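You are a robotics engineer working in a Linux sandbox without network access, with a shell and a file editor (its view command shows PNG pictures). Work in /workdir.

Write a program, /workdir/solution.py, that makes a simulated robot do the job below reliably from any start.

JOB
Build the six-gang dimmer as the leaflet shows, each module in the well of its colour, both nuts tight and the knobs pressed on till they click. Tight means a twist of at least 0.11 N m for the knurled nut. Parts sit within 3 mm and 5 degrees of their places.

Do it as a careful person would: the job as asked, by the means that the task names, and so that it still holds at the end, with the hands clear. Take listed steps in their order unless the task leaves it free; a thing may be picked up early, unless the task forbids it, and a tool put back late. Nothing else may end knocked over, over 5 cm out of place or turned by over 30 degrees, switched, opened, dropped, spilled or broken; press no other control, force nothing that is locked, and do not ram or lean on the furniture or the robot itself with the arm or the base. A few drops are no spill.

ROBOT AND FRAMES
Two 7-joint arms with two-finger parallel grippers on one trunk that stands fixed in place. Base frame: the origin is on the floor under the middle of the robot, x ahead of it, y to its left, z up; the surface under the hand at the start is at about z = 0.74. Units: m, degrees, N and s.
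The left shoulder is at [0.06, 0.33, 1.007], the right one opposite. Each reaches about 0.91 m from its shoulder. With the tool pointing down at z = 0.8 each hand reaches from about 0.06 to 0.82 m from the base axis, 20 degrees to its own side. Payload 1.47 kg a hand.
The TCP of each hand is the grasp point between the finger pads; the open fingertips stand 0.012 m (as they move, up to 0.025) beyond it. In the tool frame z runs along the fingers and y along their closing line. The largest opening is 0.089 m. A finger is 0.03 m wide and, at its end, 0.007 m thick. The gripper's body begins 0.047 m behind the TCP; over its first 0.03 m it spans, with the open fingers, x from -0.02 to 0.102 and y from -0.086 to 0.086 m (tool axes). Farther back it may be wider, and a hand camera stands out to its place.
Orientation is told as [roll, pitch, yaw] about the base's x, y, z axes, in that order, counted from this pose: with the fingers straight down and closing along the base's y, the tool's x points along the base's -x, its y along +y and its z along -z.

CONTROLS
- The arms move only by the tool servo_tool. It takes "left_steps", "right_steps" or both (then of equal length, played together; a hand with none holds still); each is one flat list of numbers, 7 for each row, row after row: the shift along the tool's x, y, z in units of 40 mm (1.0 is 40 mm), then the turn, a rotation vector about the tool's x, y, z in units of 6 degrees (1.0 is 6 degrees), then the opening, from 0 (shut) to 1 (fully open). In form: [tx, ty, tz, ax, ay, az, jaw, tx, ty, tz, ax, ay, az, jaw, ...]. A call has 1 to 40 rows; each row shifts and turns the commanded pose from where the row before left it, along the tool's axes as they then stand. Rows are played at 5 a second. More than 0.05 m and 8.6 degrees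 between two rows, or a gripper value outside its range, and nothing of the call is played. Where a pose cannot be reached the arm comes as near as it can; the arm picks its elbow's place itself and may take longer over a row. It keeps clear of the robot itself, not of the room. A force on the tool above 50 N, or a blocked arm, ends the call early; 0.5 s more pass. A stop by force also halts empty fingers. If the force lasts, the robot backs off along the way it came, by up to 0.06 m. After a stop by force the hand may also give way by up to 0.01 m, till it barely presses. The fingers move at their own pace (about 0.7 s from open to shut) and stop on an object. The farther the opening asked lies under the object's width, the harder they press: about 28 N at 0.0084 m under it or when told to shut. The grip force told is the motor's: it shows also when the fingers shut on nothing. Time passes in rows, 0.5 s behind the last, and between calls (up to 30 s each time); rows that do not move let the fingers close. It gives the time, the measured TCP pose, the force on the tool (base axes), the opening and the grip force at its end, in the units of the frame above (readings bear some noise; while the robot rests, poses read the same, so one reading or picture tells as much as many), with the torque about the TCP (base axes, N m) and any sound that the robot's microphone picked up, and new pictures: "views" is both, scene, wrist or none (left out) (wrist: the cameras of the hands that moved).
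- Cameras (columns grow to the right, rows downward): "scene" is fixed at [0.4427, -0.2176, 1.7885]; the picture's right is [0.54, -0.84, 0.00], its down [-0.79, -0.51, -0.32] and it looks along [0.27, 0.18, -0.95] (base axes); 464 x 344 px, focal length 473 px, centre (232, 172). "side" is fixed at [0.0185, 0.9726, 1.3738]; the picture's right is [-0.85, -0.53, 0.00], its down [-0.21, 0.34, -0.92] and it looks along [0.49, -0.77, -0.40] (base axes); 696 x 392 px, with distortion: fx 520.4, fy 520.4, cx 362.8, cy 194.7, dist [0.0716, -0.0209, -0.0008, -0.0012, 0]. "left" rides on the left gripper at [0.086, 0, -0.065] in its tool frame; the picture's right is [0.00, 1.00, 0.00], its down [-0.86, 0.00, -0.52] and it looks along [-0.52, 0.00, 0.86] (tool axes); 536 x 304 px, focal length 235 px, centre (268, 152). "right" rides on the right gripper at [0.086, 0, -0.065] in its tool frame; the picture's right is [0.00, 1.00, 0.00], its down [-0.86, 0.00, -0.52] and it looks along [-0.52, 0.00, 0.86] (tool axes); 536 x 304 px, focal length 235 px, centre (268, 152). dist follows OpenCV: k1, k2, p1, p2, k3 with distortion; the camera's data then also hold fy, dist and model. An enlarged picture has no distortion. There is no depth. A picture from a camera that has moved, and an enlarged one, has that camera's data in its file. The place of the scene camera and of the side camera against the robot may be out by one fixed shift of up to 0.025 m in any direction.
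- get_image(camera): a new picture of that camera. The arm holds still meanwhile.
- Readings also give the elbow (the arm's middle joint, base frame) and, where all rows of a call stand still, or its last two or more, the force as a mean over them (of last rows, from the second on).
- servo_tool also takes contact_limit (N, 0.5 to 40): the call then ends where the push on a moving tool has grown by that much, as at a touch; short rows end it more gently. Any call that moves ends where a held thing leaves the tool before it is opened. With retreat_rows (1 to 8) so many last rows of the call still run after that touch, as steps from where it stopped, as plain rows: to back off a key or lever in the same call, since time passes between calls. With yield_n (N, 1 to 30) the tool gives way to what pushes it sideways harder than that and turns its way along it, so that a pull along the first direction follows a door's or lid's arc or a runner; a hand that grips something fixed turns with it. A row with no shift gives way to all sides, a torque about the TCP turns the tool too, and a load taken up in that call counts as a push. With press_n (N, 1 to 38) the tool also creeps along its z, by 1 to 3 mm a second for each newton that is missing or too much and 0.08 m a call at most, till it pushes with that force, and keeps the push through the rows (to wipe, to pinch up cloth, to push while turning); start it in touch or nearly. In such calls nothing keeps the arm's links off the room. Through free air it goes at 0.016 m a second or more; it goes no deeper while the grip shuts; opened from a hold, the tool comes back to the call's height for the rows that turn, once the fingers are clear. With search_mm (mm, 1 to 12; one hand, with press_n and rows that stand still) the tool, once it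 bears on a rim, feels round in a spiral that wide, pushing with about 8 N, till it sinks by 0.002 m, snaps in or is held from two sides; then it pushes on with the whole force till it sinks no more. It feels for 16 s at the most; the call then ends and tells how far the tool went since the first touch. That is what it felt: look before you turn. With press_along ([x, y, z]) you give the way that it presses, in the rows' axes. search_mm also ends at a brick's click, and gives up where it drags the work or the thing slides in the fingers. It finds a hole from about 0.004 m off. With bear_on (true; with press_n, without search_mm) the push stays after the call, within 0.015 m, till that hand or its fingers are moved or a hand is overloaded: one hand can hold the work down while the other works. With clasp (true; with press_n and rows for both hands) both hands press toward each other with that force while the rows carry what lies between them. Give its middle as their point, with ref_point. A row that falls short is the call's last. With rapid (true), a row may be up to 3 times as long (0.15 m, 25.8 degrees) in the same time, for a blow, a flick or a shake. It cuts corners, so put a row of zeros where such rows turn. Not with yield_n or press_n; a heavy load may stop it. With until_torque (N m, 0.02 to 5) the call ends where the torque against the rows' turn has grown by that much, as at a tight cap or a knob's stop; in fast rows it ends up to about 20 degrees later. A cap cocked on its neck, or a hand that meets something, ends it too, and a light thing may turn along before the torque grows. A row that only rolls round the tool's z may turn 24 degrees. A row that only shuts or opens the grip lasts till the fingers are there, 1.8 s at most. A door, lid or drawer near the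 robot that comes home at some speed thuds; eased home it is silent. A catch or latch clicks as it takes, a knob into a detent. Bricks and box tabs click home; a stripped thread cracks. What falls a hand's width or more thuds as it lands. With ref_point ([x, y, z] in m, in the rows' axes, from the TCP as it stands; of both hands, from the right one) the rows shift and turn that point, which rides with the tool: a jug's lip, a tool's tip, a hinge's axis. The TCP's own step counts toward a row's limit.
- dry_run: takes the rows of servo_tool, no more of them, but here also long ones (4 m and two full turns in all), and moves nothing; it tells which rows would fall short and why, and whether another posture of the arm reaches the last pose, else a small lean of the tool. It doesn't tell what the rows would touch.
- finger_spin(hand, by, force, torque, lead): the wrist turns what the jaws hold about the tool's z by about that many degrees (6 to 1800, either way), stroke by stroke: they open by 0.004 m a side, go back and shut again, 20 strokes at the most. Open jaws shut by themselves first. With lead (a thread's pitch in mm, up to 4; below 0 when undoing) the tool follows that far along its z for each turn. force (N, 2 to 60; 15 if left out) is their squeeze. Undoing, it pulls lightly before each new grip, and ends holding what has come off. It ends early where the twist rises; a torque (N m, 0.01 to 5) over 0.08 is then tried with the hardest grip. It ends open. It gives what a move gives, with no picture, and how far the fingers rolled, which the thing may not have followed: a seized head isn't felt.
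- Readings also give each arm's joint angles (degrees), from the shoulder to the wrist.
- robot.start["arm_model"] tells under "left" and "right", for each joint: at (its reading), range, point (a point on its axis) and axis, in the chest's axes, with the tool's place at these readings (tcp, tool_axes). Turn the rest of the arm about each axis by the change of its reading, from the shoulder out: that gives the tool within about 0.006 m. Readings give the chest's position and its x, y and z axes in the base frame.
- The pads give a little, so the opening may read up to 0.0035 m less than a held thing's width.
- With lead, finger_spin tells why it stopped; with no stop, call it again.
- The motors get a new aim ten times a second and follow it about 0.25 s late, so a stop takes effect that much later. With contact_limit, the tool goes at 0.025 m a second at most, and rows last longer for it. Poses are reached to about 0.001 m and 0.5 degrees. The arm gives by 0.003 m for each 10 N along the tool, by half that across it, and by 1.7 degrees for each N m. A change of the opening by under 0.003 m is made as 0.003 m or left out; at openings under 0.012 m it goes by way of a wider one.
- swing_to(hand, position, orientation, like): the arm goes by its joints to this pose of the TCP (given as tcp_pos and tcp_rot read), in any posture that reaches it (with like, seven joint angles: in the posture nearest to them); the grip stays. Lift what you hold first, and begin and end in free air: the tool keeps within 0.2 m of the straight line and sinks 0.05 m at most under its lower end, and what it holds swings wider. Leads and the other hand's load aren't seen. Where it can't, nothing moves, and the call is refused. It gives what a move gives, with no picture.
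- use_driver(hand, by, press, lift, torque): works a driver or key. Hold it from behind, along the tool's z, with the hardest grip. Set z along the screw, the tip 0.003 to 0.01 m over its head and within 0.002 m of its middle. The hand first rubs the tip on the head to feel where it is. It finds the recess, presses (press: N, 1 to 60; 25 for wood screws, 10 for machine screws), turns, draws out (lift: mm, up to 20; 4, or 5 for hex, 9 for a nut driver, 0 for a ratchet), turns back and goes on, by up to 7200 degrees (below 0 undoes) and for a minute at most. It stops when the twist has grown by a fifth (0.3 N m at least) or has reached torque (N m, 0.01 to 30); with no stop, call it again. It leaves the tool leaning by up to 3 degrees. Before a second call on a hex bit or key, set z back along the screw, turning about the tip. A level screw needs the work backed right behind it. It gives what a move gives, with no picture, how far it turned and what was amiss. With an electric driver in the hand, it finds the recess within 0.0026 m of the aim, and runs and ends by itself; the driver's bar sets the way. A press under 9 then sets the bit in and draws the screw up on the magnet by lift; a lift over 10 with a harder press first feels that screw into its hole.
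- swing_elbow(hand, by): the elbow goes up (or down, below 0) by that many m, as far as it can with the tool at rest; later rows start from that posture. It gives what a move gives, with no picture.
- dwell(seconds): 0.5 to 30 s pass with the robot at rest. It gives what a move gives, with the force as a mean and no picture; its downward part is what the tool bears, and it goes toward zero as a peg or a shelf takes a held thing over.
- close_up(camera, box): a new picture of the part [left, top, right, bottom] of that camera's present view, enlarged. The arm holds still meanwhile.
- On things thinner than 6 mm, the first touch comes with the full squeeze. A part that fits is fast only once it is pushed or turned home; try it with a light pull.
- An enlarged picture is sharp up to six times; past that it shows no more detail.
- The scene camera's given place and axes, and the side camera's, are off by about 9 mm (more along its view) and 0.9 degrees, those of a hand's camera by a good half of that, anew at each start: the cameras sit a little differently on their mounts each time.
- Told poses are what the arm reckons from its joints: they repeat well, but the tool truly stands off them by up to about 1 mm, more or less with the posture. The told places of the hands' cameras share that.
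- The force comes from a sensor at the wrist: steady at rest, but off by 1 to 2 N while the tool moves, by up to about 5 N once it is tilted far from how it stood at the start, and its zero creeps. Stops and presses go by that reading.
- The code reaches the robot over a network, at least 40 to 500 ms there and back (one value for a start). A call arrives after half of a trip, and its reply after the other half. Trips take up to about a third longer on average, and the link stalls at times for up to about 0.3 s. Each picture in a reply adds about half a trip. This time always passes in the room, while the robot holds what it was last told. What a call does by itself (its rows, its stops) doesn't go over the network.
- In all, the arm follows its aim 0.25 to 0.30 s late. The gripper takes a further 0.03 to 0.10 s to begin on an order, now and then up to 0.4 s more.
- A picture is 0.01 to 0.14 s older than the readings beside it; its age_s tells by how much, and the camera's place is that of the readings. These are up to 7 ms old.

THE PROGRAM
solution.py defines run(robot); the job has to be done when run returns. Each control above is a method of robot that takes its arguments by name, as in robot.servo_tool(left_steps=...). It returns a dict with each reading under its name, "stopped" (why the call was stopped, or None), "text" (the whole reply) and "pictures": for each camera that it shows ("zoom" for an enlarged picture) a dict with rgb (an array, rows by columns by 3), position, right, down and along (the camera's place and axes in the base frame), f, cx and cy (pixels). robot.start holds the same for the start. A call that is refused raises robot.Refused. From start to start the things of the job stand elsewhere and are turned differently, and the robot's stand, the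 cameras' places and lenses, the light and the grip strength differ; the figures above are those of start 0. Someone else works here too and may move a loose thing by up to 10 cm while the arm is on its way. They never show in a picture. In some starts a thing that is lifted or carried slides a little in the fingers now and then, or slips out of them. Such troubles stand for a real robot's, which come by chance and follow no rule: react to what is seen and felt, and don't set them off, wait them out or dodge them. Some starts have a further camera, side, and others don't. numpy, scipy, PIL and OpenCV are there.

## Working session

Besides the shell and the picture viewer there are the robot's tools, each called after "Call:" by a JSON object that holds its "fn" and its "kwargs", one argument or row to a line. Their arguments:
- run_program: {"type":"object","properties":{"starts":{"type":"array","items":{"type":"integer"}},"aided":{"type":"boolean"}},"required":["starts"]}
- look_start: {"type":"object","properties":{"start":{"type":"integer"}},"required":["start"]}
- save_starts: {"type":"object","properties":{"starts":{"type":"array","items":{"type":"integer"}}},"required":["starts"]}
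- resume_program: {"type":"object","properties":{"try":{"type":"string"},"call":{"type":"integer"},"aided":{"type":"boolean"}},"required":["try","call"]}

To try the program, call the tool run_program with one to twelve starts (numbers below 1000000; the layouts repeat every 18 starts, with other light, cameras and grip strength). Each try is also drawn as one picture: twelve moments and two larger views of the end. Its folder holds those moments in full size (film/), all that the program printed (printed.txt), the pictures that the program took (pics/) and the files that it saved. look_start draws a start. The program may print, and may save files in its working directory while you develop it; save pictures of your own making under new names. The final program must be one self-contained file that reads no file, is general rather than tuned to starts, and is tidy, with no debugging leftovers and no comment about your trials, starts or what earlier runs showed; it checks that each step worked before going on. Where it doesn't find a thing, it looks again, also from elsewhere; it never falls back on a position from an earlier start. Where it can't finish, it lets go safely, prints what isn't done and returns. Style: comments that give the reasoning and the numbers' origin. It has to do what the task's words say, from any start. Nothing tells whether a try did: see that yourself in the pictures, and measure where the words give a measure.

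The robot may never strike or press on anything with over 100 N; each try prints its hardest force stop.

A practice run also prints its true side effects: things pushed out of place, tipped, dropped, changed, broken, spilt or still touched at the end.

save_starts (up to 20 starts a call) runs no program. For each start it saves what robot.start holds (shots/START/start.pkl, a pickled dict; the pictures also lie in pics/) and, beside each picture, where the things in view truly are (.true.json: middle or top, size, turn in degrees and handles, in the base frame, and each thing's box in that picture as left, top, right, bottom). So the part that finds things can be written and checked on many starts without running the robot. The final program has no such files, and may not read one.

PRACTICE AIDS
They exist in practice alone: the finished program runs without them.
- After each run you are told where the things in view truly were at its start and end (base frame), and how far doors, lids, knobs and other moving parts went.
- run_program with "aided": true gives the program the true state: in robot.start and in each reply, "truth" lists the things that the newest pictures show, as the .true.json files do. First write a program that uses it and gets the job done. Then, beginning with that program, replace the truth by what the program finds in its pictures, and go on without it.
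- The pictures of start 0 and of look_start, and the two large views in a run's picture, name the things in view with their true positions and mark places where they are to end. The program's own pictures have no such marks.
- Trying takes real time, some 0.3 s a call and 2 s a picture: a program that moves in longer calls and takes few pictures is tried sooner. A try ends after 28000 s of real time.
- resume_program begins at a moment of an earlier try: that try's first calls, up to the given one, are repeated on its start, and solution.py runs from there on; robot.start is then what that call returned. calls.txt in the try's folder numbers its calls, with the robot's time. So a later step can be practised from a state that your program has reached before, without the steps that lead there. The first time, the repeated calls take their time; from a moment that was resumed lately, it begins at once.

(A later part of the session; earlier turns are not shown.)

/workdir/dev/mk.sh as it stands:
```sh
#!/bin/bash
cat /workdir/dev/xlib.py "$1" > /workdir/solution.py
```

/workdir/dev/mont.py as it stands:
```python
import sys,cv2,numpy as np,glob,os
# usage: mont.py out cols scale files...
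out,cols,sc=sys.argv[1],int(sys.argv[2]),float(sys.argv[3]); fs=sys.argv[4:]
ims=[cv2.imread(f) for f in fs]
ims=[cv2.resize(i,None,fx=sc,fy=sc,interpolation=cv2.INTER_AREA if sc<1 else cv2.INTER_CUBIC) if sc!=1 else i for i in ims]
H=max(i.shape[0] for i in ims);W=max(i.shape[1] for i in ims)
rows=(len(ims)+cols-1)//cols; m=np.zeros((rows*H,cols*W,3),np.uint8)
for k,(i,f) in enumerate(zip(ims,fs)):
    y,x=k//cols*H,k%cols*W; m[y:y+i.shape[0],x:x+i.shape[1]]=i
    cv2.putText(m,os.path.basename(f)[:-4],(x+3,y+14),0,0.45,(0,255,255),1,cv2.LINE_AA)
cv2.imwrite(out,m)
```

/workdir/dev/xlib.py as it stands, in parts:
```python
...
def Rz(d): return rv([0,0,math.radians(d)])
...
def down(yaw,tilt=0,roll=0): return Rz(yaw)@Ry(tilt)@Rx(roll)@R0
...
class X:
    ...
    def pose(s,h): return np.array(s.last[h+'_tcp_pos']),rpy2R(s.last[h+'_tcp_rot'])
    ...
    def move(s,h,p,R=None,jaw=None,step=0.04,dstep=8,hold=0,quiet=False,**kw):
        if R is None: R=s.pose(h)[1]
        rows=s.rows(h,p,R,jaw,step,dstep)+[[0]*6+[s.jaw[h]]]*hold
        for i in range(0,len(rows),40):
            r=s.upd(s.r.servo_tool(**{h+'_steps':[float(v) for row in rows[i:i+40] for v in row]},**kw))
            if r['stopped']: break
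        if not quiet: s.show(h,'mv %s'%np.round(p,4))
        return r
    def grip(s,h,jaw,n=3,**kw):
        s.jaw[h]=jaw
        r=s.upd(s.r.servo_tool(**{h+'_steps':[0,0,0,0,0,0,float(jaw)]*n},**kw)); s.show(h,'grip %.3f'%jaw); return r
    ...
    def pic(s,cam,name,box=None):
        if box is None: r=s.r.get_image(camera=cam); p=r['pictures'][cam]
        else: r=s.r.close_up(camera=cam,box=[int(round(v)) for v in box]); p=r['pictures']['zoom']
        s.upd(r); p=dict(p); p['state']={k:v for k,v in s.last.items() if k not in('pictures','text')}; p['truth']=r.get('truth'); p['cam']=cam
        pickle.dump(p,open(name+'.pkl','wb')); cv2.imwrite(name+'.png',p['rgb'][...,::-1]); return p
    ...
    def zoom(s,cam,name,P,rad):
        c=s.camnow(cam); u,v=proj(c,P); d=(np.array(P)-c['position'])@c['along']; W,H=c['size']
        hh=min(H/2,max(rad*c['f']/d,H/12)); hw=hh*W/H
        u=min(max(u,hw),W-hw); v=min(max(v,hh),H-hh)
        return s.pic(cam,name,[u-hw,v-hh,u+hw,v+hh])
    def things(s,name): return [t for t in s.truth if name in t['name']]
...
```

View /tmp/a.png

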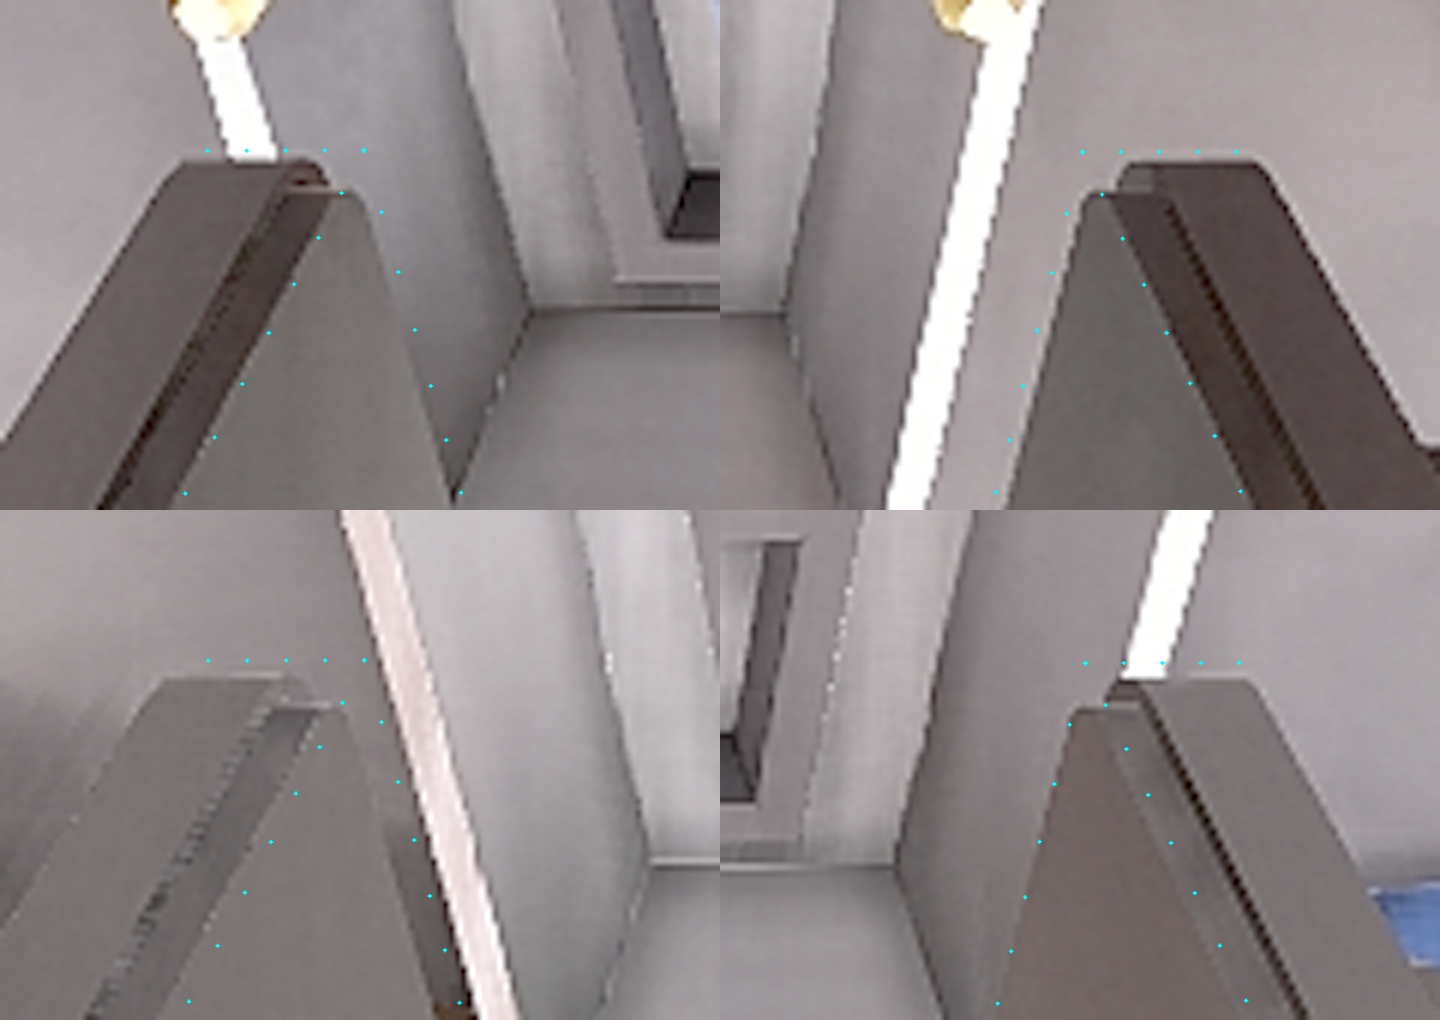

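View /tmp/b.png

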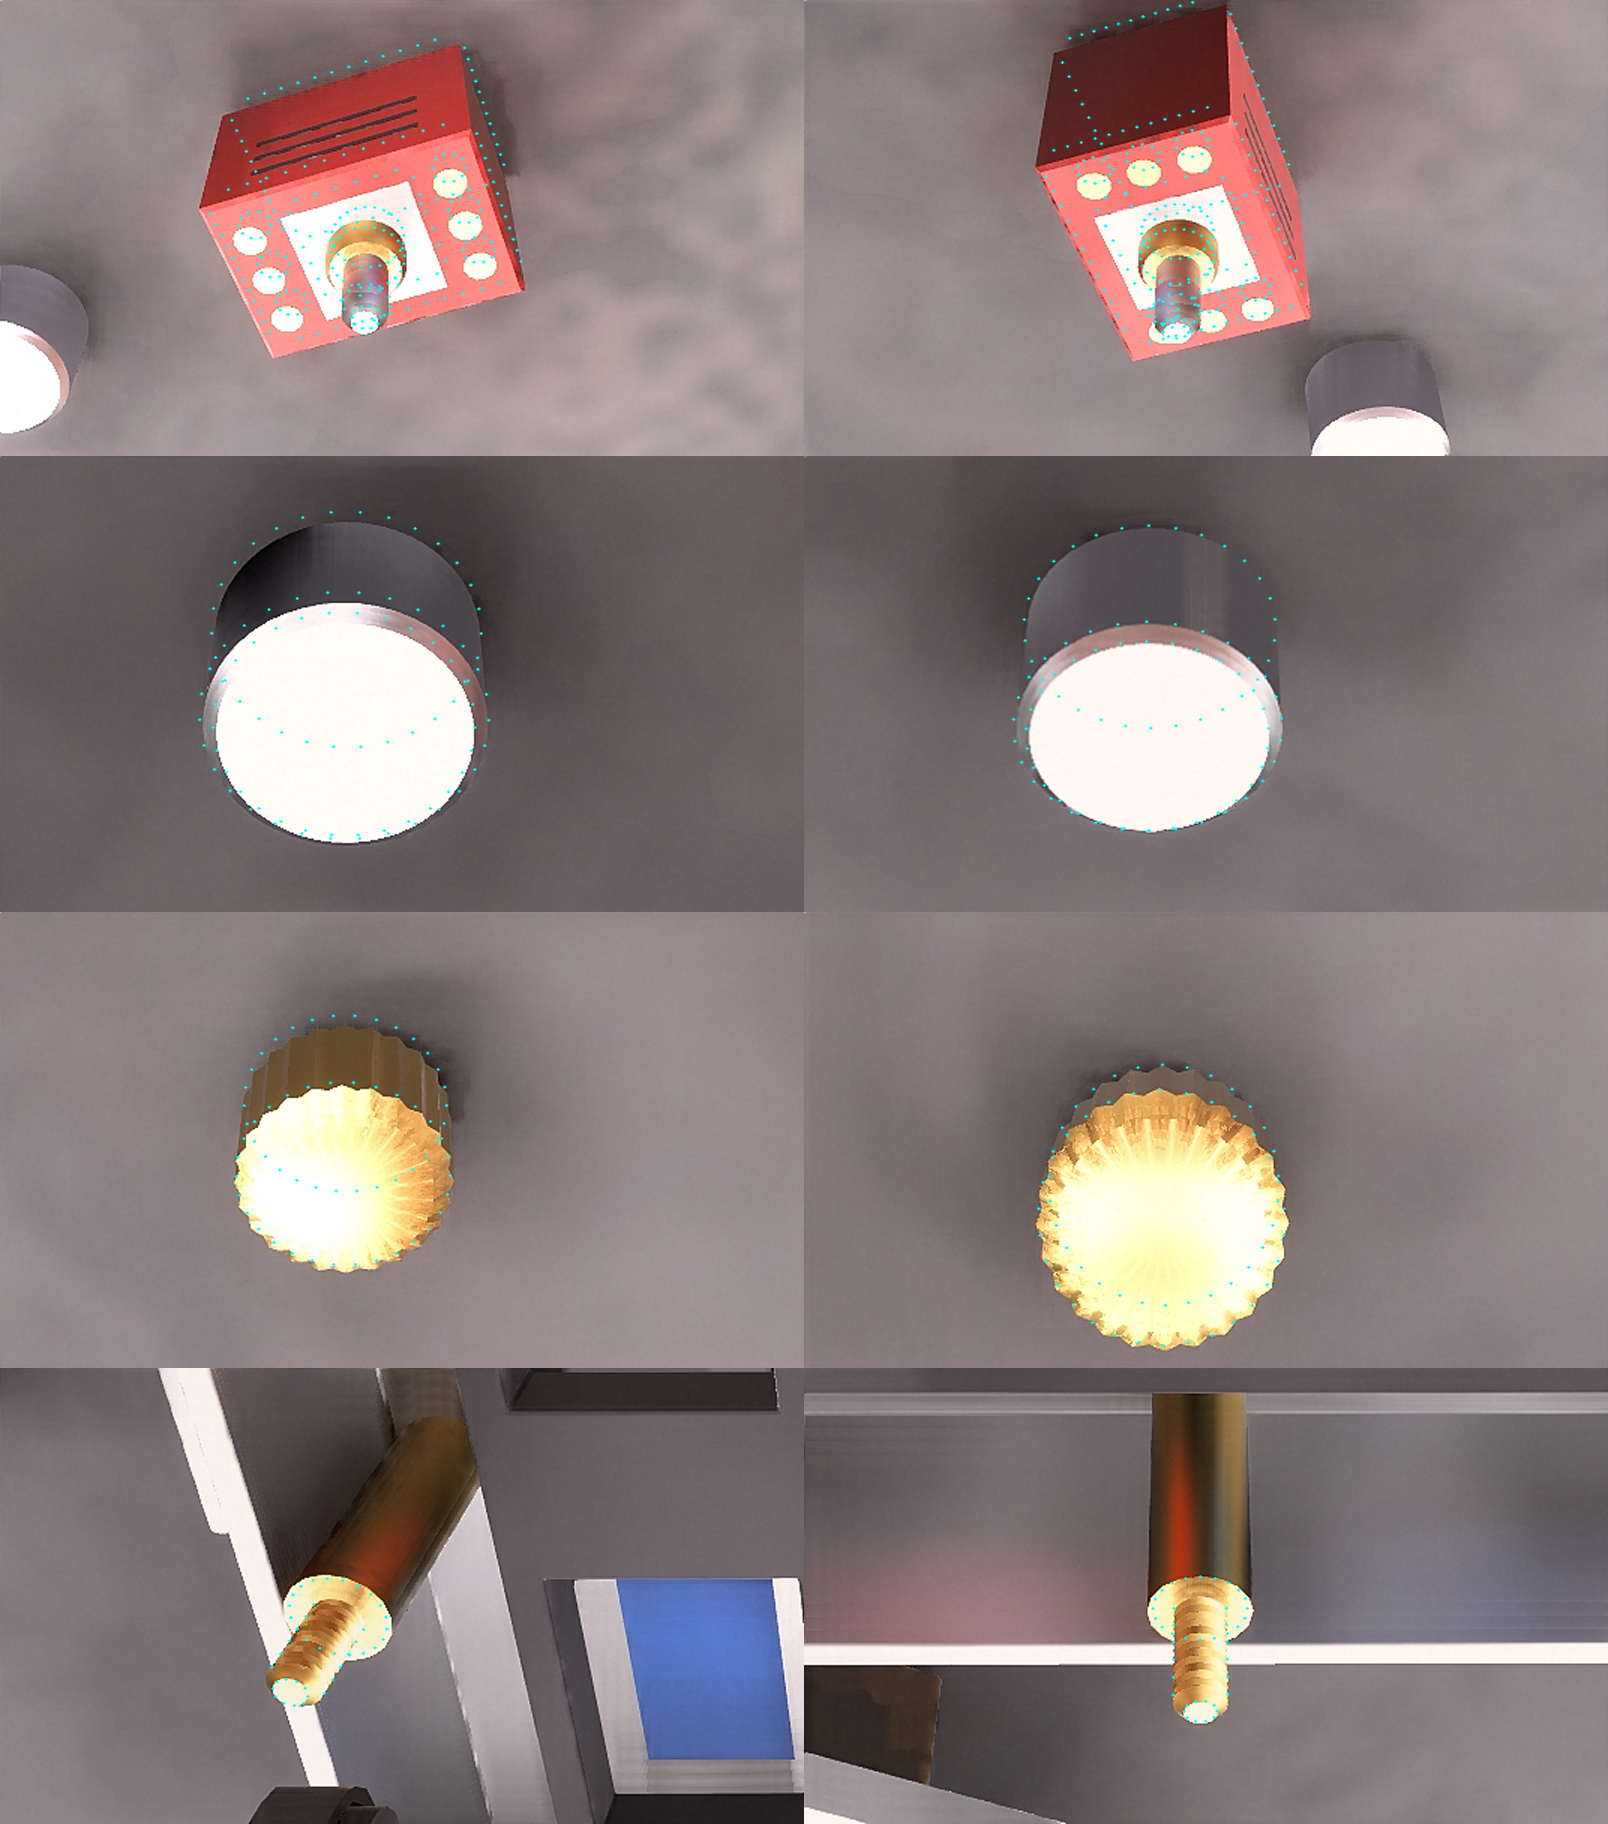

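```bash
cd /workdir/dev
cat >> xlib.py <<'EOF'
def tip(w): return 0.0591+0.055*math.cos(math.asin((w/2-0.009)/0.055))+0.061-0.15
def frame(z,x):
    z=np.array(z,float); z/=np.linalg.norm(z); x=np.array(x,float); x-=z*(x@z); x/=np.linalg.norm(x); return np.stack([x,np.cross(z,x),z],1)
UP=np.array([0,0,1.])
def az(d): return np.array([math.cos(math.radians(d)),math.sin(math.radians(d)),0])
EOF
cat > e3.py <<'EOF'
def run(robot):
    x=X(robot)
    C=np.array([0.7104,0.1662,0.778]); yaw=-115
    A=az(yaw+180)
    x.move('right',[0.35,-0.35,1.05],down(-30))
    x.move('left',[0.6,0.2,0.92],down(120),jaw=0.053/0.0888)
    x.move('left',[0.6,0.2,0.92],down(245))
    R=frame(A-UP,A+UP)
    def at(z,w=0.051): return C+[0,0,z]-R@[-0.015,0,tip(w)]
    x.move('left',at(0.04),R)
    x.move('left',at(0.005),R,hold=2)
    x.move('left',at(0.005),R,hold=2)
    x.pic('left','a0'); x.zoom('left','a1',C,0.025); x.zoom('side','a2',C,0.04)
    x.move('left',at(-0.008),R,step=0.001,contact_limit=2.5)
    p,_=x.pose('left'); print('depth',(p-at(0))*1e3)
    x.zoom('left','a3',C,0.025)
    x.move('left',p+[0,0,0.0012],R)
    x.grip('left',0.040/0.0888,5)
    x.zoom('left','a4',C,0.025)
    x.move('left',p+[0,0,0.03],R,step=0.005,hold=3)
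    x.zoom('left','a5',C+[0,0,0.03],0.025); x.zoom('side','a6',C,0.07); print(x.things('plate'))
    x.move('left',p+[0,0,0.06],R,step=0.02,hold=3)
    x.move('left',p+[-0.05,0,0.06],R,step=0.03,hold=10)
    x.zoom('side','a7',C,0.07); print(x.things('plate'))
EOF
./mk.sh e3.py
```

```text
(no output)
```

Call:
{"fn": "run_program", "kwargs": {
  "starts": [0],
  "aided": true
}}

```text
start 0: the program ran to its end; ended at 29 s after 20 calls; force stops 0; side effects: dim plate is still touched; picture: runs/007_start0/film.png
truly, at the start (base frame, m): dimmer module middle [0.696, -0.157, 0.762], turned -91.0 degrees; dimmer module middle [0.746, -0.217, 0.762], turned 164.0 degrees; dimmer module middle [0.762, -0.135, 0.762], turned -15.0 degrees; dimmer module middle [0.652, -0.234, 0.762], turned 109.0 degrees; dimmer module middle [0.711, -0.409, 0.762], turned -151.0 degrees; dimmer module middle [0.499, 0.111, 0.762], turned 8.0 degrees; faceplate middle [0.71, 0.166, 0.775], turned -115.0 degrees; knurled nut middle [0.582, -0.107, 0.747], turned -75.0 degrees; knurled nut middle [0.457, 0.05, 0.747], turned 106.0 degrees; dimmer knob middle [0.591, -0.269, 0.748], turned -36.0 degrees; dimmer knob middle [0.793, 0.038, 0.748], turned -28.0 degrees; dimmer knob middle [0.5, -0.156, 0.748], turned 20.0 degrees; dimmer knob middle [0.721, 0.291, 0.748], turned -48.0 degrees; dimmer knob middle [0.815, 0.353, 0.748], turned 112.0 degrees; dimmer knob middle [0.551, 0.213, 0.748], turned 53.0 degrees; plate rest middle [0.71, 0.166, 0.758], turned -115.0 degrees
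truly, at the end (base frame, m): dimmer module middle [0.696, -0.157, 0.762], turned -91.0 degrees; dimmer module middle [0.746, -0.217, 0.762], turned 164.0 degrees; dimmer module middle [0.762, -0.135, 0.762], turned -15.0 degrees; dimmer module middle [0.652, -0.234, 0.762], turned 109.0 degrees; dimmer module middle [0.711, -0.409, 0.762], turned -151.0 degrees; dimmer module middle [0.499, 0.111, 0.762], turned 8.0 degrees; faceplate middle [0.661, 0.166, 0.834], turned -115.0 degrees; knurled nut middle [0.582, -0.107, 0.747], turned -75.0 degrees; knurled nut middle [0.457, 0.05, 0.747], turned 106.0 degrees; dimmer knob middle [0.591, -0.269, 0.748], turned -36.0 degrees; dimmer knob middle [0.793, 0.038, 0.748], turned -28.0 degrees; dimmer knob middle [0.5, -0.156, 0.748], turned 20.0 degrees; dimmer knob middle [0.721, 0.291, 0.748], turned -48.0 degrees; dimmer knob middle [0.815, 0.353, 0.748], turned 112.0 degrees; dimmer knob middle [0.551, 0.213, 0.748], turned 53.0 degrees; plate rest middle [0.71, 0.166, 0.758], turned -115.0 degrees
8097] [0.0, 44.9, -115.0] F [-0.1, 0.0, 0.3] T [-0.01, 0.02, 0.03] w 0.0528 0.2 q [67, 81, -73, 73, 31, 61, 79]  ["left joints allow a turn about the tool's z of: [290.0, -100.0]"]
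18.2 l mv [0.7081 0.1614 0.7966] | [0.7087, 0.1615, 0.7984] [0.0, 44.9, -115.0] F [0.7, 0.1, 1.1] T [-0.03, 0.05, 0.1] w 0.0528 0.1 q [66, 83, -73, 72, 33, 61, 79] stopped in row 14 (left hand): the force on the tool changed by as much as was asked; the commanded pose now lies on the row's line, as far along as the tool got ["left joints allow a turn about the tool's z of: [290.0, -100.0]", "stopped in row 14 (left hand): the force on the tool changed by as much as was asked; the commanded pose now lies on the row's line, as far along as the tool got"]
depth [ 0.5612  0.1491 -6.1636]
19.4 l mv [0.7087 0.1615 0.7996] | [0.7086, 0.1612, 0.7994] [0.3, 45.3, -114.7] F [0.1, 0.1, 0.0] T [0.0, 0.01, 0.04] w 0.0528 0.0 q [67, 83, -74, 73, 32, 60, 80]  ["left joints allow a turn about the tool's z of: [290.0, -100.0]"]
21.3 l grip 0.450 | [0.7086, 0.1615, 0.7996] [0.3, 45.3, -114.7] F [0.6, -0.1, 0.1] T [-0.02, -0.03, 0.05] w 0.0472 22.1 q [67, 83, -74, 73, 32, 60, 80]  ["left joints allow a turn about the tool's z of: [290.0, -100.0]"]
24.0 l mv [0.7087 0.1615 0.8284] | [0.7081, 0.1613, 0.828] [-0.1, 44.8, -115.0] F [0.1, 0.0, -1.6] T [-0.02, 0.03, 0.05] w 0.0472 22.6 q [67, 80, -75, 73, 31, 62, 78]  ["left joints allow a turn about the tool's z of: [290.0, -110.0]"]
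[{'name': 'faceplate', 'centre': [0.711, 0.166, 0.804], 'size': [0.163, 0.163, 0.006], 'yaw': -115.0, 'tilt': 1, 'foot_top_z': [0.8, 0.808]}, {'name': 'plate rest', 'centre': [0.71, 0.166, 0.758], 'size': [0.114, 0.1, 0.036], 'yaw': -115.0, 'tilt': 0, 'foot_top_z': [0.74, 0.776]}]
26.1 l mv [0.7087 0.1615 0.8584] | [0.7088, 0.1613, 0.8588] [-0.2, 45.4, -115.2] F [0.3, -0.1, -1.9] T [0.03, 0.04, 0.08] w 0.0472 22.6 q [67, 78, -76, 72, 30, 64, 77]  ["left joints allow a turn about the tool's z of: [280.0, -110.0]"]
29.2 l mv [0.6587 0.1615 0.8584] | [0.6592, 0.1617, 0.8582] [-0.1, 44.7, -115.0] F [0.4, -0.3, -1.5] T [0.0, 0.06, 0.09] w 0.0472 22.5 q [79, 76, -78, 88, 32, 60, 75]  ["left joints allow a turn about the tool's z of: [290.0, -110.0]"]
[{'name': 'faceplate', 'centre': [0.662, 0.166, 0.834], 'size': [0.163, 0.163, 0.006], 'yaw': -115.0, 'tilt': 1, 'foot_top_z': [0.83, 0.838]}, {'name': 'plate rest', 'centre': [0.71, 0.166, 0.758], 'size': [0.114, 0.1, 0.036], 'yaw': -115.0, 'tilt': 0, 'foot_top_z': [0.74, 0.776]}]
```

```bash
cd /workdir/runs/007_start0; python3 ../../dev/mont.py /tmp/a.png 2 1 a?.png
```

```text
(no output)
```

View /tmp/a.png

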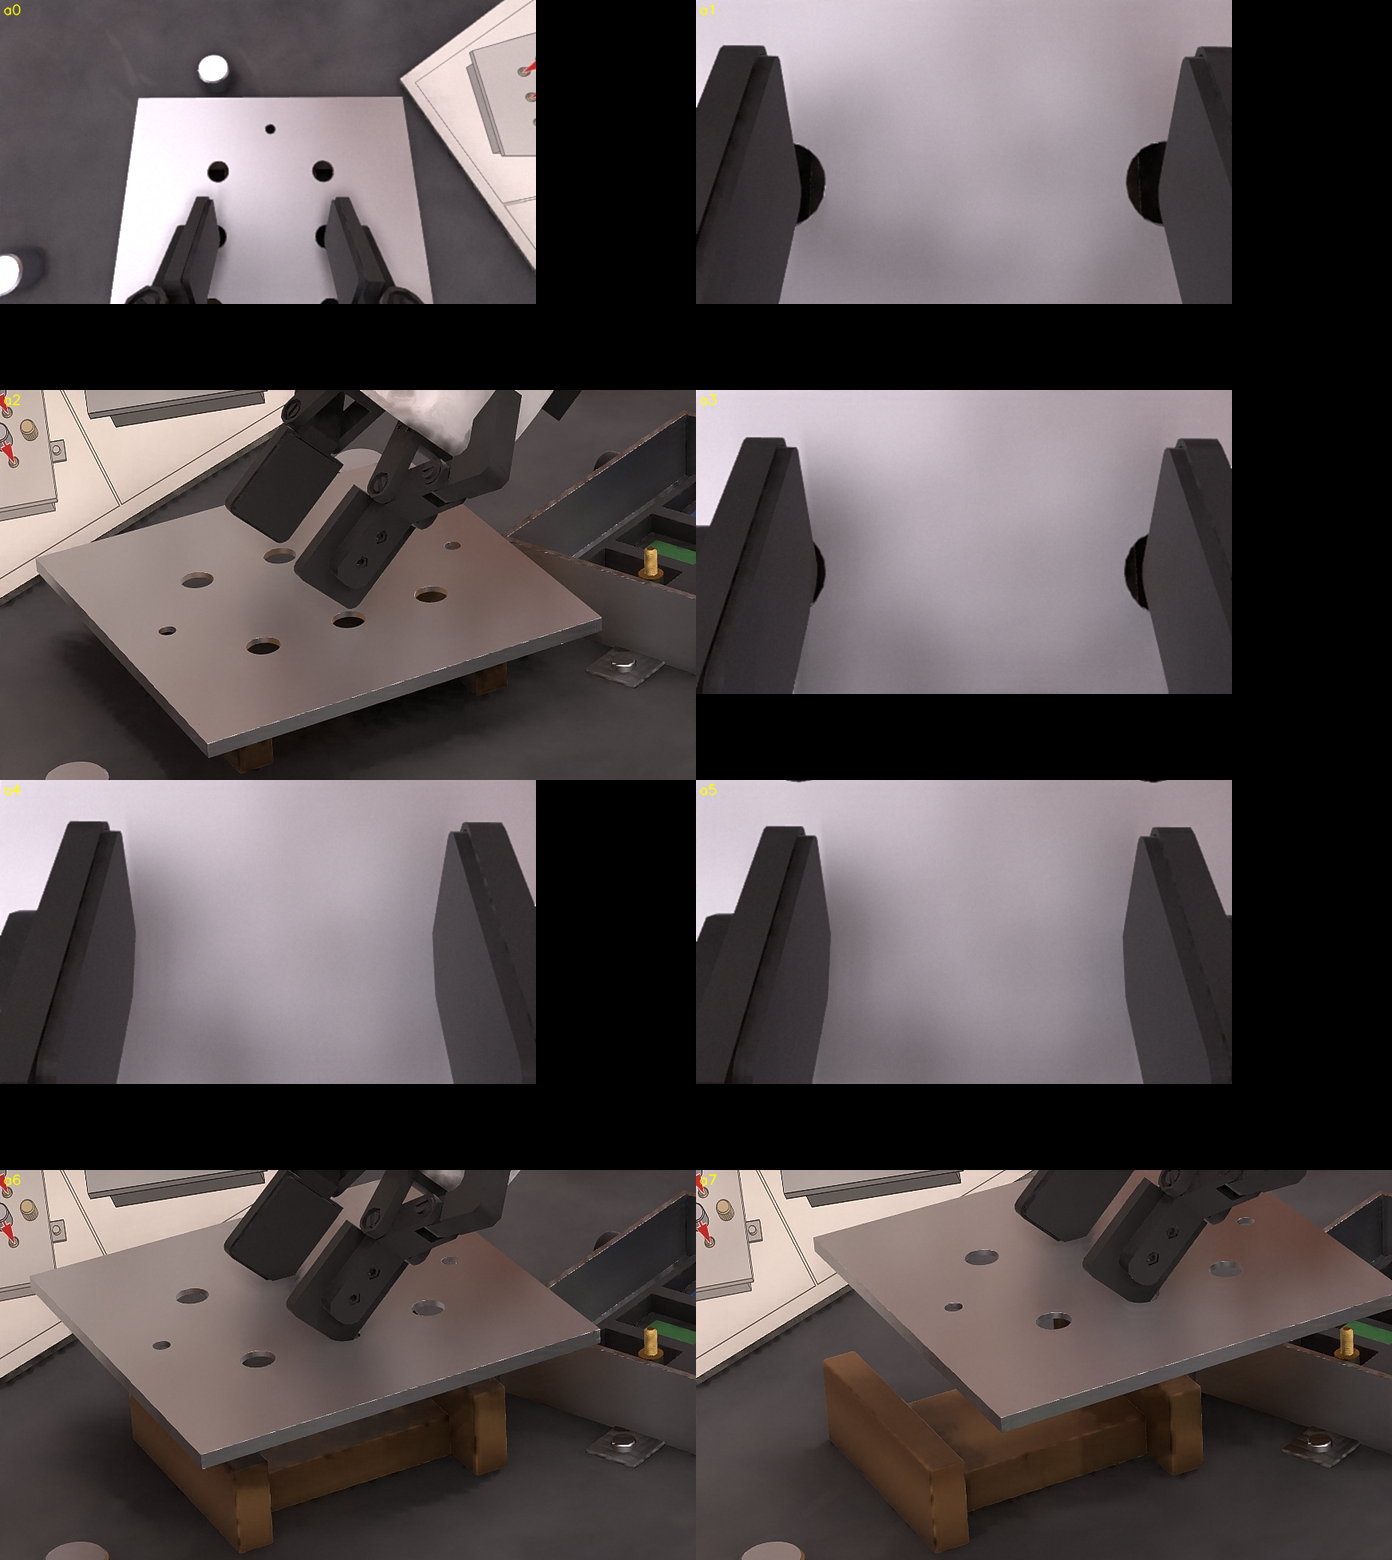

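```bash
cd /workdir/dev
cat > e4.py <<'EOF'
W=0.0888
def run(robot):
    x=X(robot); h='right'
    def fine(p,R,h='right'):
        x.move(h,p,R,hold=1,quiet=True); x.move(h,p,R,hold=1)
    x.move('left',[0.35,0.42,1.05],down(30))
    M=np.array([0.6515,-0.234,0.74]); R=down(109-180)
    zt=0.014+tip(0.038)
    x.move(h,M+[0,0,0.11],R,jaw=0.052/W)
    fine(M+[0,0,zt],R); x.grip(h,0.028/W,4)
    x.move(h,M+[0,0,0.11],R); x.zoom(h,'a0',x.pose(h)[0]+[0,0,-0.01],0.025)
    T=np.array([0.58,-0.0155,0.744]); R=down(-90)
    x.move(h,T+[0,0,0.11],R)
    fine(T+[0,0,zt+0.014],R); x.zoom(h,'a1',x.pose(h)[0]+[0,0,-0.03],0.03)
    x.move(h,T+[0,0,zt-0.004],R,step=0.002,contact_limit=4)
    print('bottom z',x.pose(h)[0][2]-zt); x.zoom(h,'a2',x.pose(h)[0]+[0,0,-0.02],0.03)
    x.grip(h,0.044/W,3); x.move(h,T+[0,0,0.11],R); print(x.things('module'))
    x.zoom(h,'a3',T+[0,0,0.03],0.03)
    x.move(h,[0.4,-0.35,1.0],R)
    # plate
    C=np.array([0.7104,0.1662,0.778]); A=az(-115+180); h='left'
    x.move(h,[0.6,0.2,0.92],down(120),jaw=0.053/W)
    x.move(h,[0.6,0.2,0.92],down(245))
    R=frame(A-UP,A+UP)
    def at(z,w=0.051): return C+[0,0,z]-R@[-0.015,0,tip(w)]
    x.move(h,at(0.04),R); fine(at(0.003),R,h)
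    x.move(h,at(-0.008),R,step=0.001,contact_limit=2.5)
    p,_=x.pose(h); x.move(h,p+[0,0,0.0012],R); x.grip(h,0.040/W,5)
    p,Rg=x.pose(h); off=Rg.T@(C-p)
    x.move(h,p+[0,0,0.04],R,step=0.01)
    R2=Rz(25)@Rg; B=np.array([0.610,0.020,0.7765])
    x.move(h,B+[0,0,0.04]-R2@off,R2,step=0.02,dstep=4)
    fine(B+[0,0,0.021]-R2@off,R2,h); x.pic(h,'b0'); x.zoom(h,'b1',B+[0,0.05,0.02],0.03); x.zoom('side','b2',B,0.07)
    x.move(h,B+[0,0,0.018]-R2@off,R2,step=0.001,contact_limit=2.5)
    x.grip(h,0.052/W,4); print(x.things('plate')); x.pic(h,'b3');x.zoom('side','b4',B,0.07); print(x.things('plate'))
    x.move(h,B+[0,0,0.08]-R2@off,R2)
    x.move(h,[0.45,0.35,1.0],down(180))
EOF
./mk.sh e4.py
```

```text
(no output)
```

Call:
{"fn": "run_program", "kwargs": {
  "starts": [0],
  "aided": true
}}

```text
start 0: the program ran to its end; ended at 67 s after 38 calls; force stops 0; side effects: none; picture: runs/008_start0/film.png
truly, at the start (base frame, m): dimmer module middle [0.696, -0.157, 0.762], turned -91.0 degrees; dimmer module middle [0.746, -0.217, 0.762], turned 164.0 degrees; dimmer module middle [0.762, -0.135, 0.762], turned -15.0 degrees; dimmer module middle [0.652, -0.234, 0.762], turned 109.0 degrees; dimmer module middle [0.711, -0.409, 0.762], turned -151.0 degrees; dimmer module middle [0.499, 0.111, 0.762], turned 8.0 degrees; faceplate middle [0.71, 0.166, 0.775], turned -115.0 degrees; knurled nut middle [0.582, -0.107, 0.747], turned -75.0 degrees; knurled nut middle [0.457, 0.05, 0.747], turned 106.0 degrees; dimmer knob middle [0.591, -0.269, 0.748], turned -36.0 degrees; dimmer knob middle [0.793, 0.038, 0.748], turned -28.0 degrees; dimmer knob middle [0.5, -0.156, 0.748], turned 20.0 degrees; dimmer knob middle [0.721, 0.291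, 0.748], turned -48.0 degrees; dimmer knob middle [0.815, 0.353, 0.748], turned 112.0 degrees; dimmer knob middle [0.551, 0.213, 0.748], turned 53.0 degrees; plate rest middle [0.71, 0.166, 0.758], turned -115.0 degrees
truly, at the end (base frame, m): dimmer module middle [0.696, -0.157, 0.762], turned -91.0 degrees; dimmer module middle [0.746, -0.217, 0.762], turned 164.0 degrees; dimmer module middle [0.762, -0.135, 0.762], turned -15.0 degrees; dimmer module middle [0.58, -0.015, 0.766], turned 90.0 degrees; dimmer module middle [0.711, -0.409, 0.762], turned -151.0 degrees; dimmer module middle [0.499, 0.111, 0.762], turned 8.0 degrees; faceplate middle [0.602, 0.032, 0.786], turned -91.0 degrees; knurled nut middle [0.582, -0.107, 0.747], turned -75.0 degrees; knurled nut middle [0.457, 0.05, 0.747], turned 106.0 degrees; dimmer knob middle [0.591, -0.269, 0.748], turned -36.0 degrees; dimmer knob middle [0.793, 0.038, 0.748], turned -28.0 degrees; dimmer knob middle [0.5, -0.156, 0.748], turned 20.0 degrees; dimmer knob middle [0.721, 0.291, 0.748], turned -48.0 degrees; dimmer knob middle [0.815, 0.353, 0.748], turned 112.0 degrees; dimmer knob middle [0.551, 0.213, 0.748], turned 53.0 degrees; plate rest middle [0.71, 0.166, 0.758], turned -115.0 degrees
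4.5] F [0.3, -0.2, -1.9] T [0.01, 0.03, 0.07] w 0.0472 22.3 q [65, 73, -66, 73, 18, 60, 84]  ["left joints allow a turn about the tool's z of: [290.0, -100.0]"]
46.0 l mv [0.6103 0.0144 0.8381] | [0.628, 0.046, 0.839] [-0.4, 45.0, -95.7] F [-0.1, 0.2, -2.0] T [0.01, 0.01, 0.03] w 0.0472 22.3 q [51, 82, -60, 24, 19, 104, 111]  ['left hand out of reach, approached as far as the arm can: row 8 (row 8: the arm is stretched; short by 0.016 m and 2.0 degrees)', "left joints allow a turn about the tool's z of: [290.0, -60.0]"]
47.9 l mv [0.6103 0.0144 0.8191] | [0.6253, 0.043, 0.8366] [-0.2, 44.9, -95.2] F [0.1, 0.1, -1.7] T [-0.01, 0.02, 0.05] w 0.0472 22.5 q [50, 83, -60, 22, 18, 105, 112]  ['left hand out of reach, approached as far as the arm can: row 1 (row 1: the arm is stretched; short by 0.018 m and 2.0 degrees)', "left joints allow a turn about the tool's z of: [290.0, -60.0]"]
58.2 l mv [0.6103 0.0144 0.8161] | [0.6013, 0.027, 0.8186] [0.3, 44.1, -91.2] F [-0.1, 0.2, -1.8] T [-0.01, 0.01, 0.03] w 0.0472 22.1 q [50, 79, -36, 27, -1, 104, 122]  ["left joints allow a turn about the tool's z of: [300.0, -50.0]"]
60.7 l grip 0.586 | [0.6013, 0.0279, 0.8178] [0.2, 44.1, -91.2] F [-0.2, 0.2, -0.9] T [0.1, 0.0, 0.01] w 0.0516 0.0 q [50, 80, -36, 25, 0, 105, 122]  ["left joints allow a turn about the tool's z of: [0.0, 0.0]"]
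[{'name': 'faceplate', 'centre': [0.602, 0.032, 0.786], 'size': [0.163, 0.163, 0.006], 'yaw': -91.0, 'tilt': 7, 'foot_top_z': [0.773, 0.799]}, {'name': 'plate rest', 'centre': [0.71, 0.166, 0.758], 'size': [0.114, 0.1, 0.036], 'yaw': -115.0, 'tilt': 0, 'foot_top_z': [0.74, 0.776]}]
[{'name': 'faceplate', 'centre': [0.602, 0.032, 0.786], 'size': [0.163, 0.163, 0.006], 'yaw': -91.0, 'tilt': 7, 'foot_top_z': [0.773, 0.799]}, {'name': 'plate rest', 'centre': [0.71, 0.166, 0.758], 'size': [0.114, 0.1, 0.036], 'yaw': -115.0, 'tilt': 0, 'foot_top_z': [0.74, 0.776]}]
62.1 l mv [0.6103 0.0144 0.8781] | [0.6021, 0.0272, 0.8189] [0.4, 44.0, -91.2] F [0.4, 0.1, 0.0] T [0.02, 0.06, 0.09] w 0.0516 0.1 q [50, 80, -36, 24, -1, 105, 122]  ['left hand out of reach, approached as far as the arm can: row 1 (row 1: the arm is stretched; short by 0.032 m and 1.0 degrees)', "left joints allow a turn about the tool's z of: [300.0, -50.0]"]
66.5 l mv [0.45 0.35 1.  ] | [0.4487, 0.3504, 0.999] [0.2, -0.1, 179.9] F [0.0, 0.0, 0.0] T [0.0, -0.01, 0.01] w 0.0516 0.0 q [63, -33, -55, 127, -27, 75, 20]  ["left joints allow a turn about the tool's z of: [230.0, -170.0]"]
```

```bash
cd /workdir/dev; head -c 2600 ../runs/008_start0/printed.txt | cut -c1-230; sed -i 's/A=az(-115+180)/A=az(-115)/; s/    x.move(h,\[0.6,0.2,0.92\],down(245))//; s/down(120),jaw=0.053/down(65),jaw=0.053/' e4.py
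cat >> e4.py <<'EOF'
    h='right'; N=np.array([0.5822,-0.1076,0.74]); R=down(-90); zt=0.002+tip(0.018)
    x.move(h,N+[0,0,0.11],R,jaw=0.034/W); fine(N+[0,0,zt],R); x.grip(h,0.008/W,4)
    x.move(h,N+[0,0,0.11],R); x.zoom(h,'c0',x.pose(h)[0]+[0,0,-0.018],0.02)
    S=np.array([0.610,-0.041,0.7857]); x.move(h,S+[0,0,0.05],R); fine(S+[0,0,zt+0.003],R)
    x.zoom(h,'c1',S,0.02)
    x.move(h,S+[0,0,zt-0.008],R,step=0.001,contact_limit=3); print('nut bottom',x.pose(h)[0][2]-zt); x.zoom('side','c2',S,0.02)
EOF
./mk.sh e4.py
```

```text
2.1 l mv [0.35 0.42 1.05] | [0.3493, 0.4198, 1.0501] [-0.2, 0.1, 30.1] F [0.4, -0.4, 0.1] T [0.06, 0.04, -0.01] w 0.0888 0.1 q [43, -51, -40, 132, -30, 91, -135]  ["left joints allow a turn about the tool's z of: [90.0, -360.0]"]
4.5 r mv [ 0.6515 -0.234   0.85  ] | [0.6515, -0.2339, 0.8505] [-0.1, -0.1, -71.0] F [0.4, 0.1, 0.4] T [-0.02, 0.03, -0.01] w 0.052 0.0 q [50, 46, -55, 91, 40, 65, -123]  ["right joints allow a turn about the tool's z of: [310.0, 
6.9 r mv [ 0.6515 -0.234   0.7782] | [0.6511, -0.2343, 0.7785] [0.0, 0.0, -70.9] F [0.1, -0.1, -0.1] T [0.02, 0.02, -0.01] w 0.052 0.0 q [48, 52, -50, 93, 46, 58, -126]  ["right joints allow a turn about the tool's z of: [310.0, -
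8.5 r grip 0.315 | [0.6511, -0.2343, 0.7785] [0.0, 0.0, -70.9] F [0.1, -0.1, 0.1] T [0.01, 0.01, -0.01] w 0.038 25.7 q [48, 52, -50, 93, 46, 58, -126]  ["right joints allow a turn about the tool's z of: [310.0, -100.0]"]
9.8 r mv [ 0.6515 -0.234   0.85  ] | [0.6512, -0.2346, 0.851] [0.1, 0.0, -71.0] F [0.2, -0.1, -0.2] T [0.01, 0.04, -0.01] w 0.038 25.4 q [50, 46, -55, 91, 40, 65, -123]  ["right joints allow a turn about the tool's z of: [310.0, -
11.8 r mv [ 0.58   -0.0155  0.854 ] | [0.5824, -0.0155, 0.8534] [0.1, -0.1, -90.4] F [0.5, -0.5, -0.4] T [0.04, 0.05, 0.0] w 0.038 24.5 q [71, 48, -56, 88, 42, 67, -82]  ["right joints allow a turn about the tool's z of: [270.0, -
14.2 r mv [ 0.58   -0.0155  0.7962] | [0.5797, -0.0152, 0.7966] [0.2, 0.2, -90.2] F [0.1, 0.1, -0.7] T [-0.02, 0.01, -0.01] w 0.038 24.9 q [71, 52, -53, 90, 46, 61, -85]  ["right joints allow a turn about the tool's z of: [270.0, 
17.1 r mv [ 0.58   -0.0155  0.7782] | [0.5799, -0.0153, 0.7826] [0.1, 0.2, -90.2] F [-0.3, -0.2, 0.1] T [-0.01, 0.03, -0.01] w 0.038 24.7 q [70, 54, -52, 90, 47, 60, -85] stopped in row 10 (right hand): the force on the tool chang
bottom z 0.7444167308680402
18.8 r grip 0.495 | [0.5799, -0.0153, 0.7827] [0.1, 0.2, -90.2] F [0.0, 0.0, -0.1] T [0.0, 0.01, 0.0] w 0.0439 0.0 q [70, 54, -52, 90, 47, 60, -85]  ["right joints allow a turn about the tool's z of: [270.0, -140.0]"]
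20.0 r mv [ 0.58   -0.0155  0.854 ] | [0.5804, -0.0146, 0.8538] [0.0, 0.0, -89.6] F [0.0, 0.1, -0.1] T [-0.02, 0.0, -0.02] w 0.0439 0.1 q [
```

Call:
{"fn": "run_program", "kwargs": {
  "starts": [0],
  "aided": true
}}

```text
start 0: the program ran to its end; ended at 69 s after 49 calls; force stops 0; side effects: dim nut0 is still touched; picture: runs/009_start0/film.png
truly, at the start (base frame, m): dimmer module middle [0.696, -0.157, 0.762], turned -91.0 degrees; dimmer module middle [0.746, -0.217, 0.762], turned 164.0 degrees; dimmer module middle [0.762, -0.135, 0.762], turned -15.0 degrees; dimmer module middle [0.652, -0.234, 0.762], turned 109.0 degrees; dimmer module middle [0.711, -0.409, 0.762], turned -151.0 degrees; dimmer module middle [0.499, 0.111, 0.762], turned 8.0 degrees; faceplate middle [0.71, 0.166, 0.775], turned -115.0 degrees; knurled nut middle [0.582, -0.107, 0.747], turned -75.0 degrees; knurled nut middle [0.457, 0.05, 0.747], turned 106.0 degrees; dimmer knob middle [0.591, -0.269, 0.748], turned -36.0 degrees; dimmer knob middle [0.793, 0.038, 0.748], turned -28.0 degrees; dimmer knob middle [0.5, -0.156, 0.748], turned 20.0 degrees; dimmer knob middle [0.721, 0.291, 0.748], turned -48.0 degrees; dimmer knob middle [0.815, 0.353, 0.748], turned 112.0 degrees; dimmer knob middle [0.551, 0.213, 0.748], turned 53.0 degrees; plate rest middle [0.71, 0.166, 0.758], turned -115.0 degrees
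truly, at the end (base frame, m): dimmer module middle [0.696, -0.157, 0.762], turned -91.0 degrees; dimmer module middle [0.746, -0.217, 0.762], turned 164.0 degrees; dimmer module middle [0.762, -0.135, 0.762], turned -15.0 degrees; dimmer module middle [0.58, -0.015, 0.766], turned 90.0 degrees; dimmer module middle [0.711, -0.409, 0.762], turned -151.0 degrees; dimmer module middle [0.499, 0.111, 0.762], turned 8.0 degrees; faceplate middle [0.607, 0.019, 0.784], turned -90.0 degrees; knurled nut middle [0.611, -0.041, 0.794], turned -75.0 degrees; knurled nut middle [0.457, 0.05, 0.747], turned 106.0 degrees; dimmer knob middle [0.591, -0.269, 0.748], turned -36.0 degrees; dimmer knob middle [0.793, 0.038, 0.748], turned -28.0 degrees; dimmer knob middle [0.5, -0.156, 0.748], turned 20.0 degrees; dimmer knob middle [0.721, 0.291, 0.748], turned -48.0 degrees; dimmer knob middle [0.815, 0.353, 0.748], turned 112.0 degrees; dimmer knob middle [0.551, 0.213, 0.748], turned 53.0 degrees; plate rest middle [0.71, 0.166, 0.758], turned -115.0 degrees
p_z': [0.74, 0.776]}]
51.8 l mv [0.6057 0.0234 0.8783] | [0.6053, 0.0236, 0.8779] [-0.4, 44.6, 90.0] F [-0.1, -0.2, -0.4] T [-0.03, -0.06, -0.04] w 0.0516 0.0 q [-16, 35, 41, 104, 34, 38, -99]  ["left joints allow a turn about the tool's z of: [130.0, -290.0]"]
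55.1 l mv [0.45 0.35 1.  ] | [0.4506, 0.3506, 0.9989] [0.3, -0.1, -180.0] F [0.3, 0.0, -0.2] T [-0.01, 0.02, 0.0] w 0.0516 0.0 q [-37, -19, 30, 128, 10, 69, -12]  ["left joints allow a turn about the tool's z of: [170.0, -230.0]"]
57.5 r mv [ 0.5822 -0.1076  0.85  ] | [0.5819, -0.1072, 0.8504] [-0.2, -0.3, -89.9] F [0.2, 0.1, 0.1] T [-0.01, 0.02, 0.0] w 0.0341 0.0 q [68, 39, -54, 100, 36, 60, -90]  ["right joints allow a turn about the tool's z of: [280.0, -100.0]"]
60.1 r mv [ 0.5822 -0.1076  0.7671] | [0.5826, -0.108, 0.7678] [0.0, 0.5, -89.8] F [0.1, 0.0, -0.2] T [0.01, 0.02, 0.01] w 0.0341 0.0 q [63, 46, -48, 102, 44, 51, -95]  ["right joints allow a turn about the tool's z of: [280.0, -140.0]"]
62.0 r grip 0.090 | [0.5825, -0.1081, 0.7677] [0.0, 0.5, -89.8] F [0.0, 0.0, -0.2] T [-0.01, 0.0, 0.0] w 0.0175 24.0 q [63, 46, -48, 102, 44, 51, -95]  ["right joints allow a turn about the tool's z of: [280.0, -140.0]"]
63.3 r mv [ 0.5822 -0.1076  0.85  ] | [0.5818, -0.1069, 0.8494] [0.0, -0.2, -89.7] F [-0.2, 0.5, -0.5] T [-0.07, -0.02, 0.0] w 0.0175 24.1 q [68, 39, -54, 101, 36, 60, -90]  ["right joints allow a turn about the tool's z of: [280.0, -100.0]"]
64.5 r mv [ 0.61   -0.041   0.8357] | [0.6107, -0.0412, 0.8351] [0.1, -0.2, -90.3] F [0.1, -0.2, -0.1] T [0.02, 0.0, 0.01] w 0.0175 23.6 q [63, 49, -49, 85, 39, 65, -84]  ["right joints allow a turn about the tool's z of: [270.0, -110.0]"]
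66.7 r mv [ 0.61   -0.041   0.8158] | [0.6099, -0.0415, 0.8161] [0.1, -0.2, -90.3] F [-0.2, 0.2, 0.3] T [-0.02, 0.0, 0.0] w 0.0175 23.9 q [62, 50, -48, 86, 40, 62, -84]  ["right joints allow a turn about the tool's z of: [270.0, -140.0]"]
68.3 r mv [ 0.61   -0.041   0.8048] | [0.6103, -0.0415, 0.8153] [0.1, -0.2, -90.3] F [0.2, 0.2, 0.7] T [-0.01, -0.02, -0.01] w 0.0175 24.2 q [62, 50, -48, 86, 40, 62, -84] stopped in row 4 (right hand): the force on the tool changed by as much as was asked; the commanded pose now lies on the row's line, as far along as the tool got ["right joints allow a turn about the tool's z of: [270.0, -140.0]", "stopped in row 4 (right hand): the force on the tool changed by as much as was asked; the commanded pose now lies on the row's line, as far along as the tool got"]
nut bottom 0.7882
```

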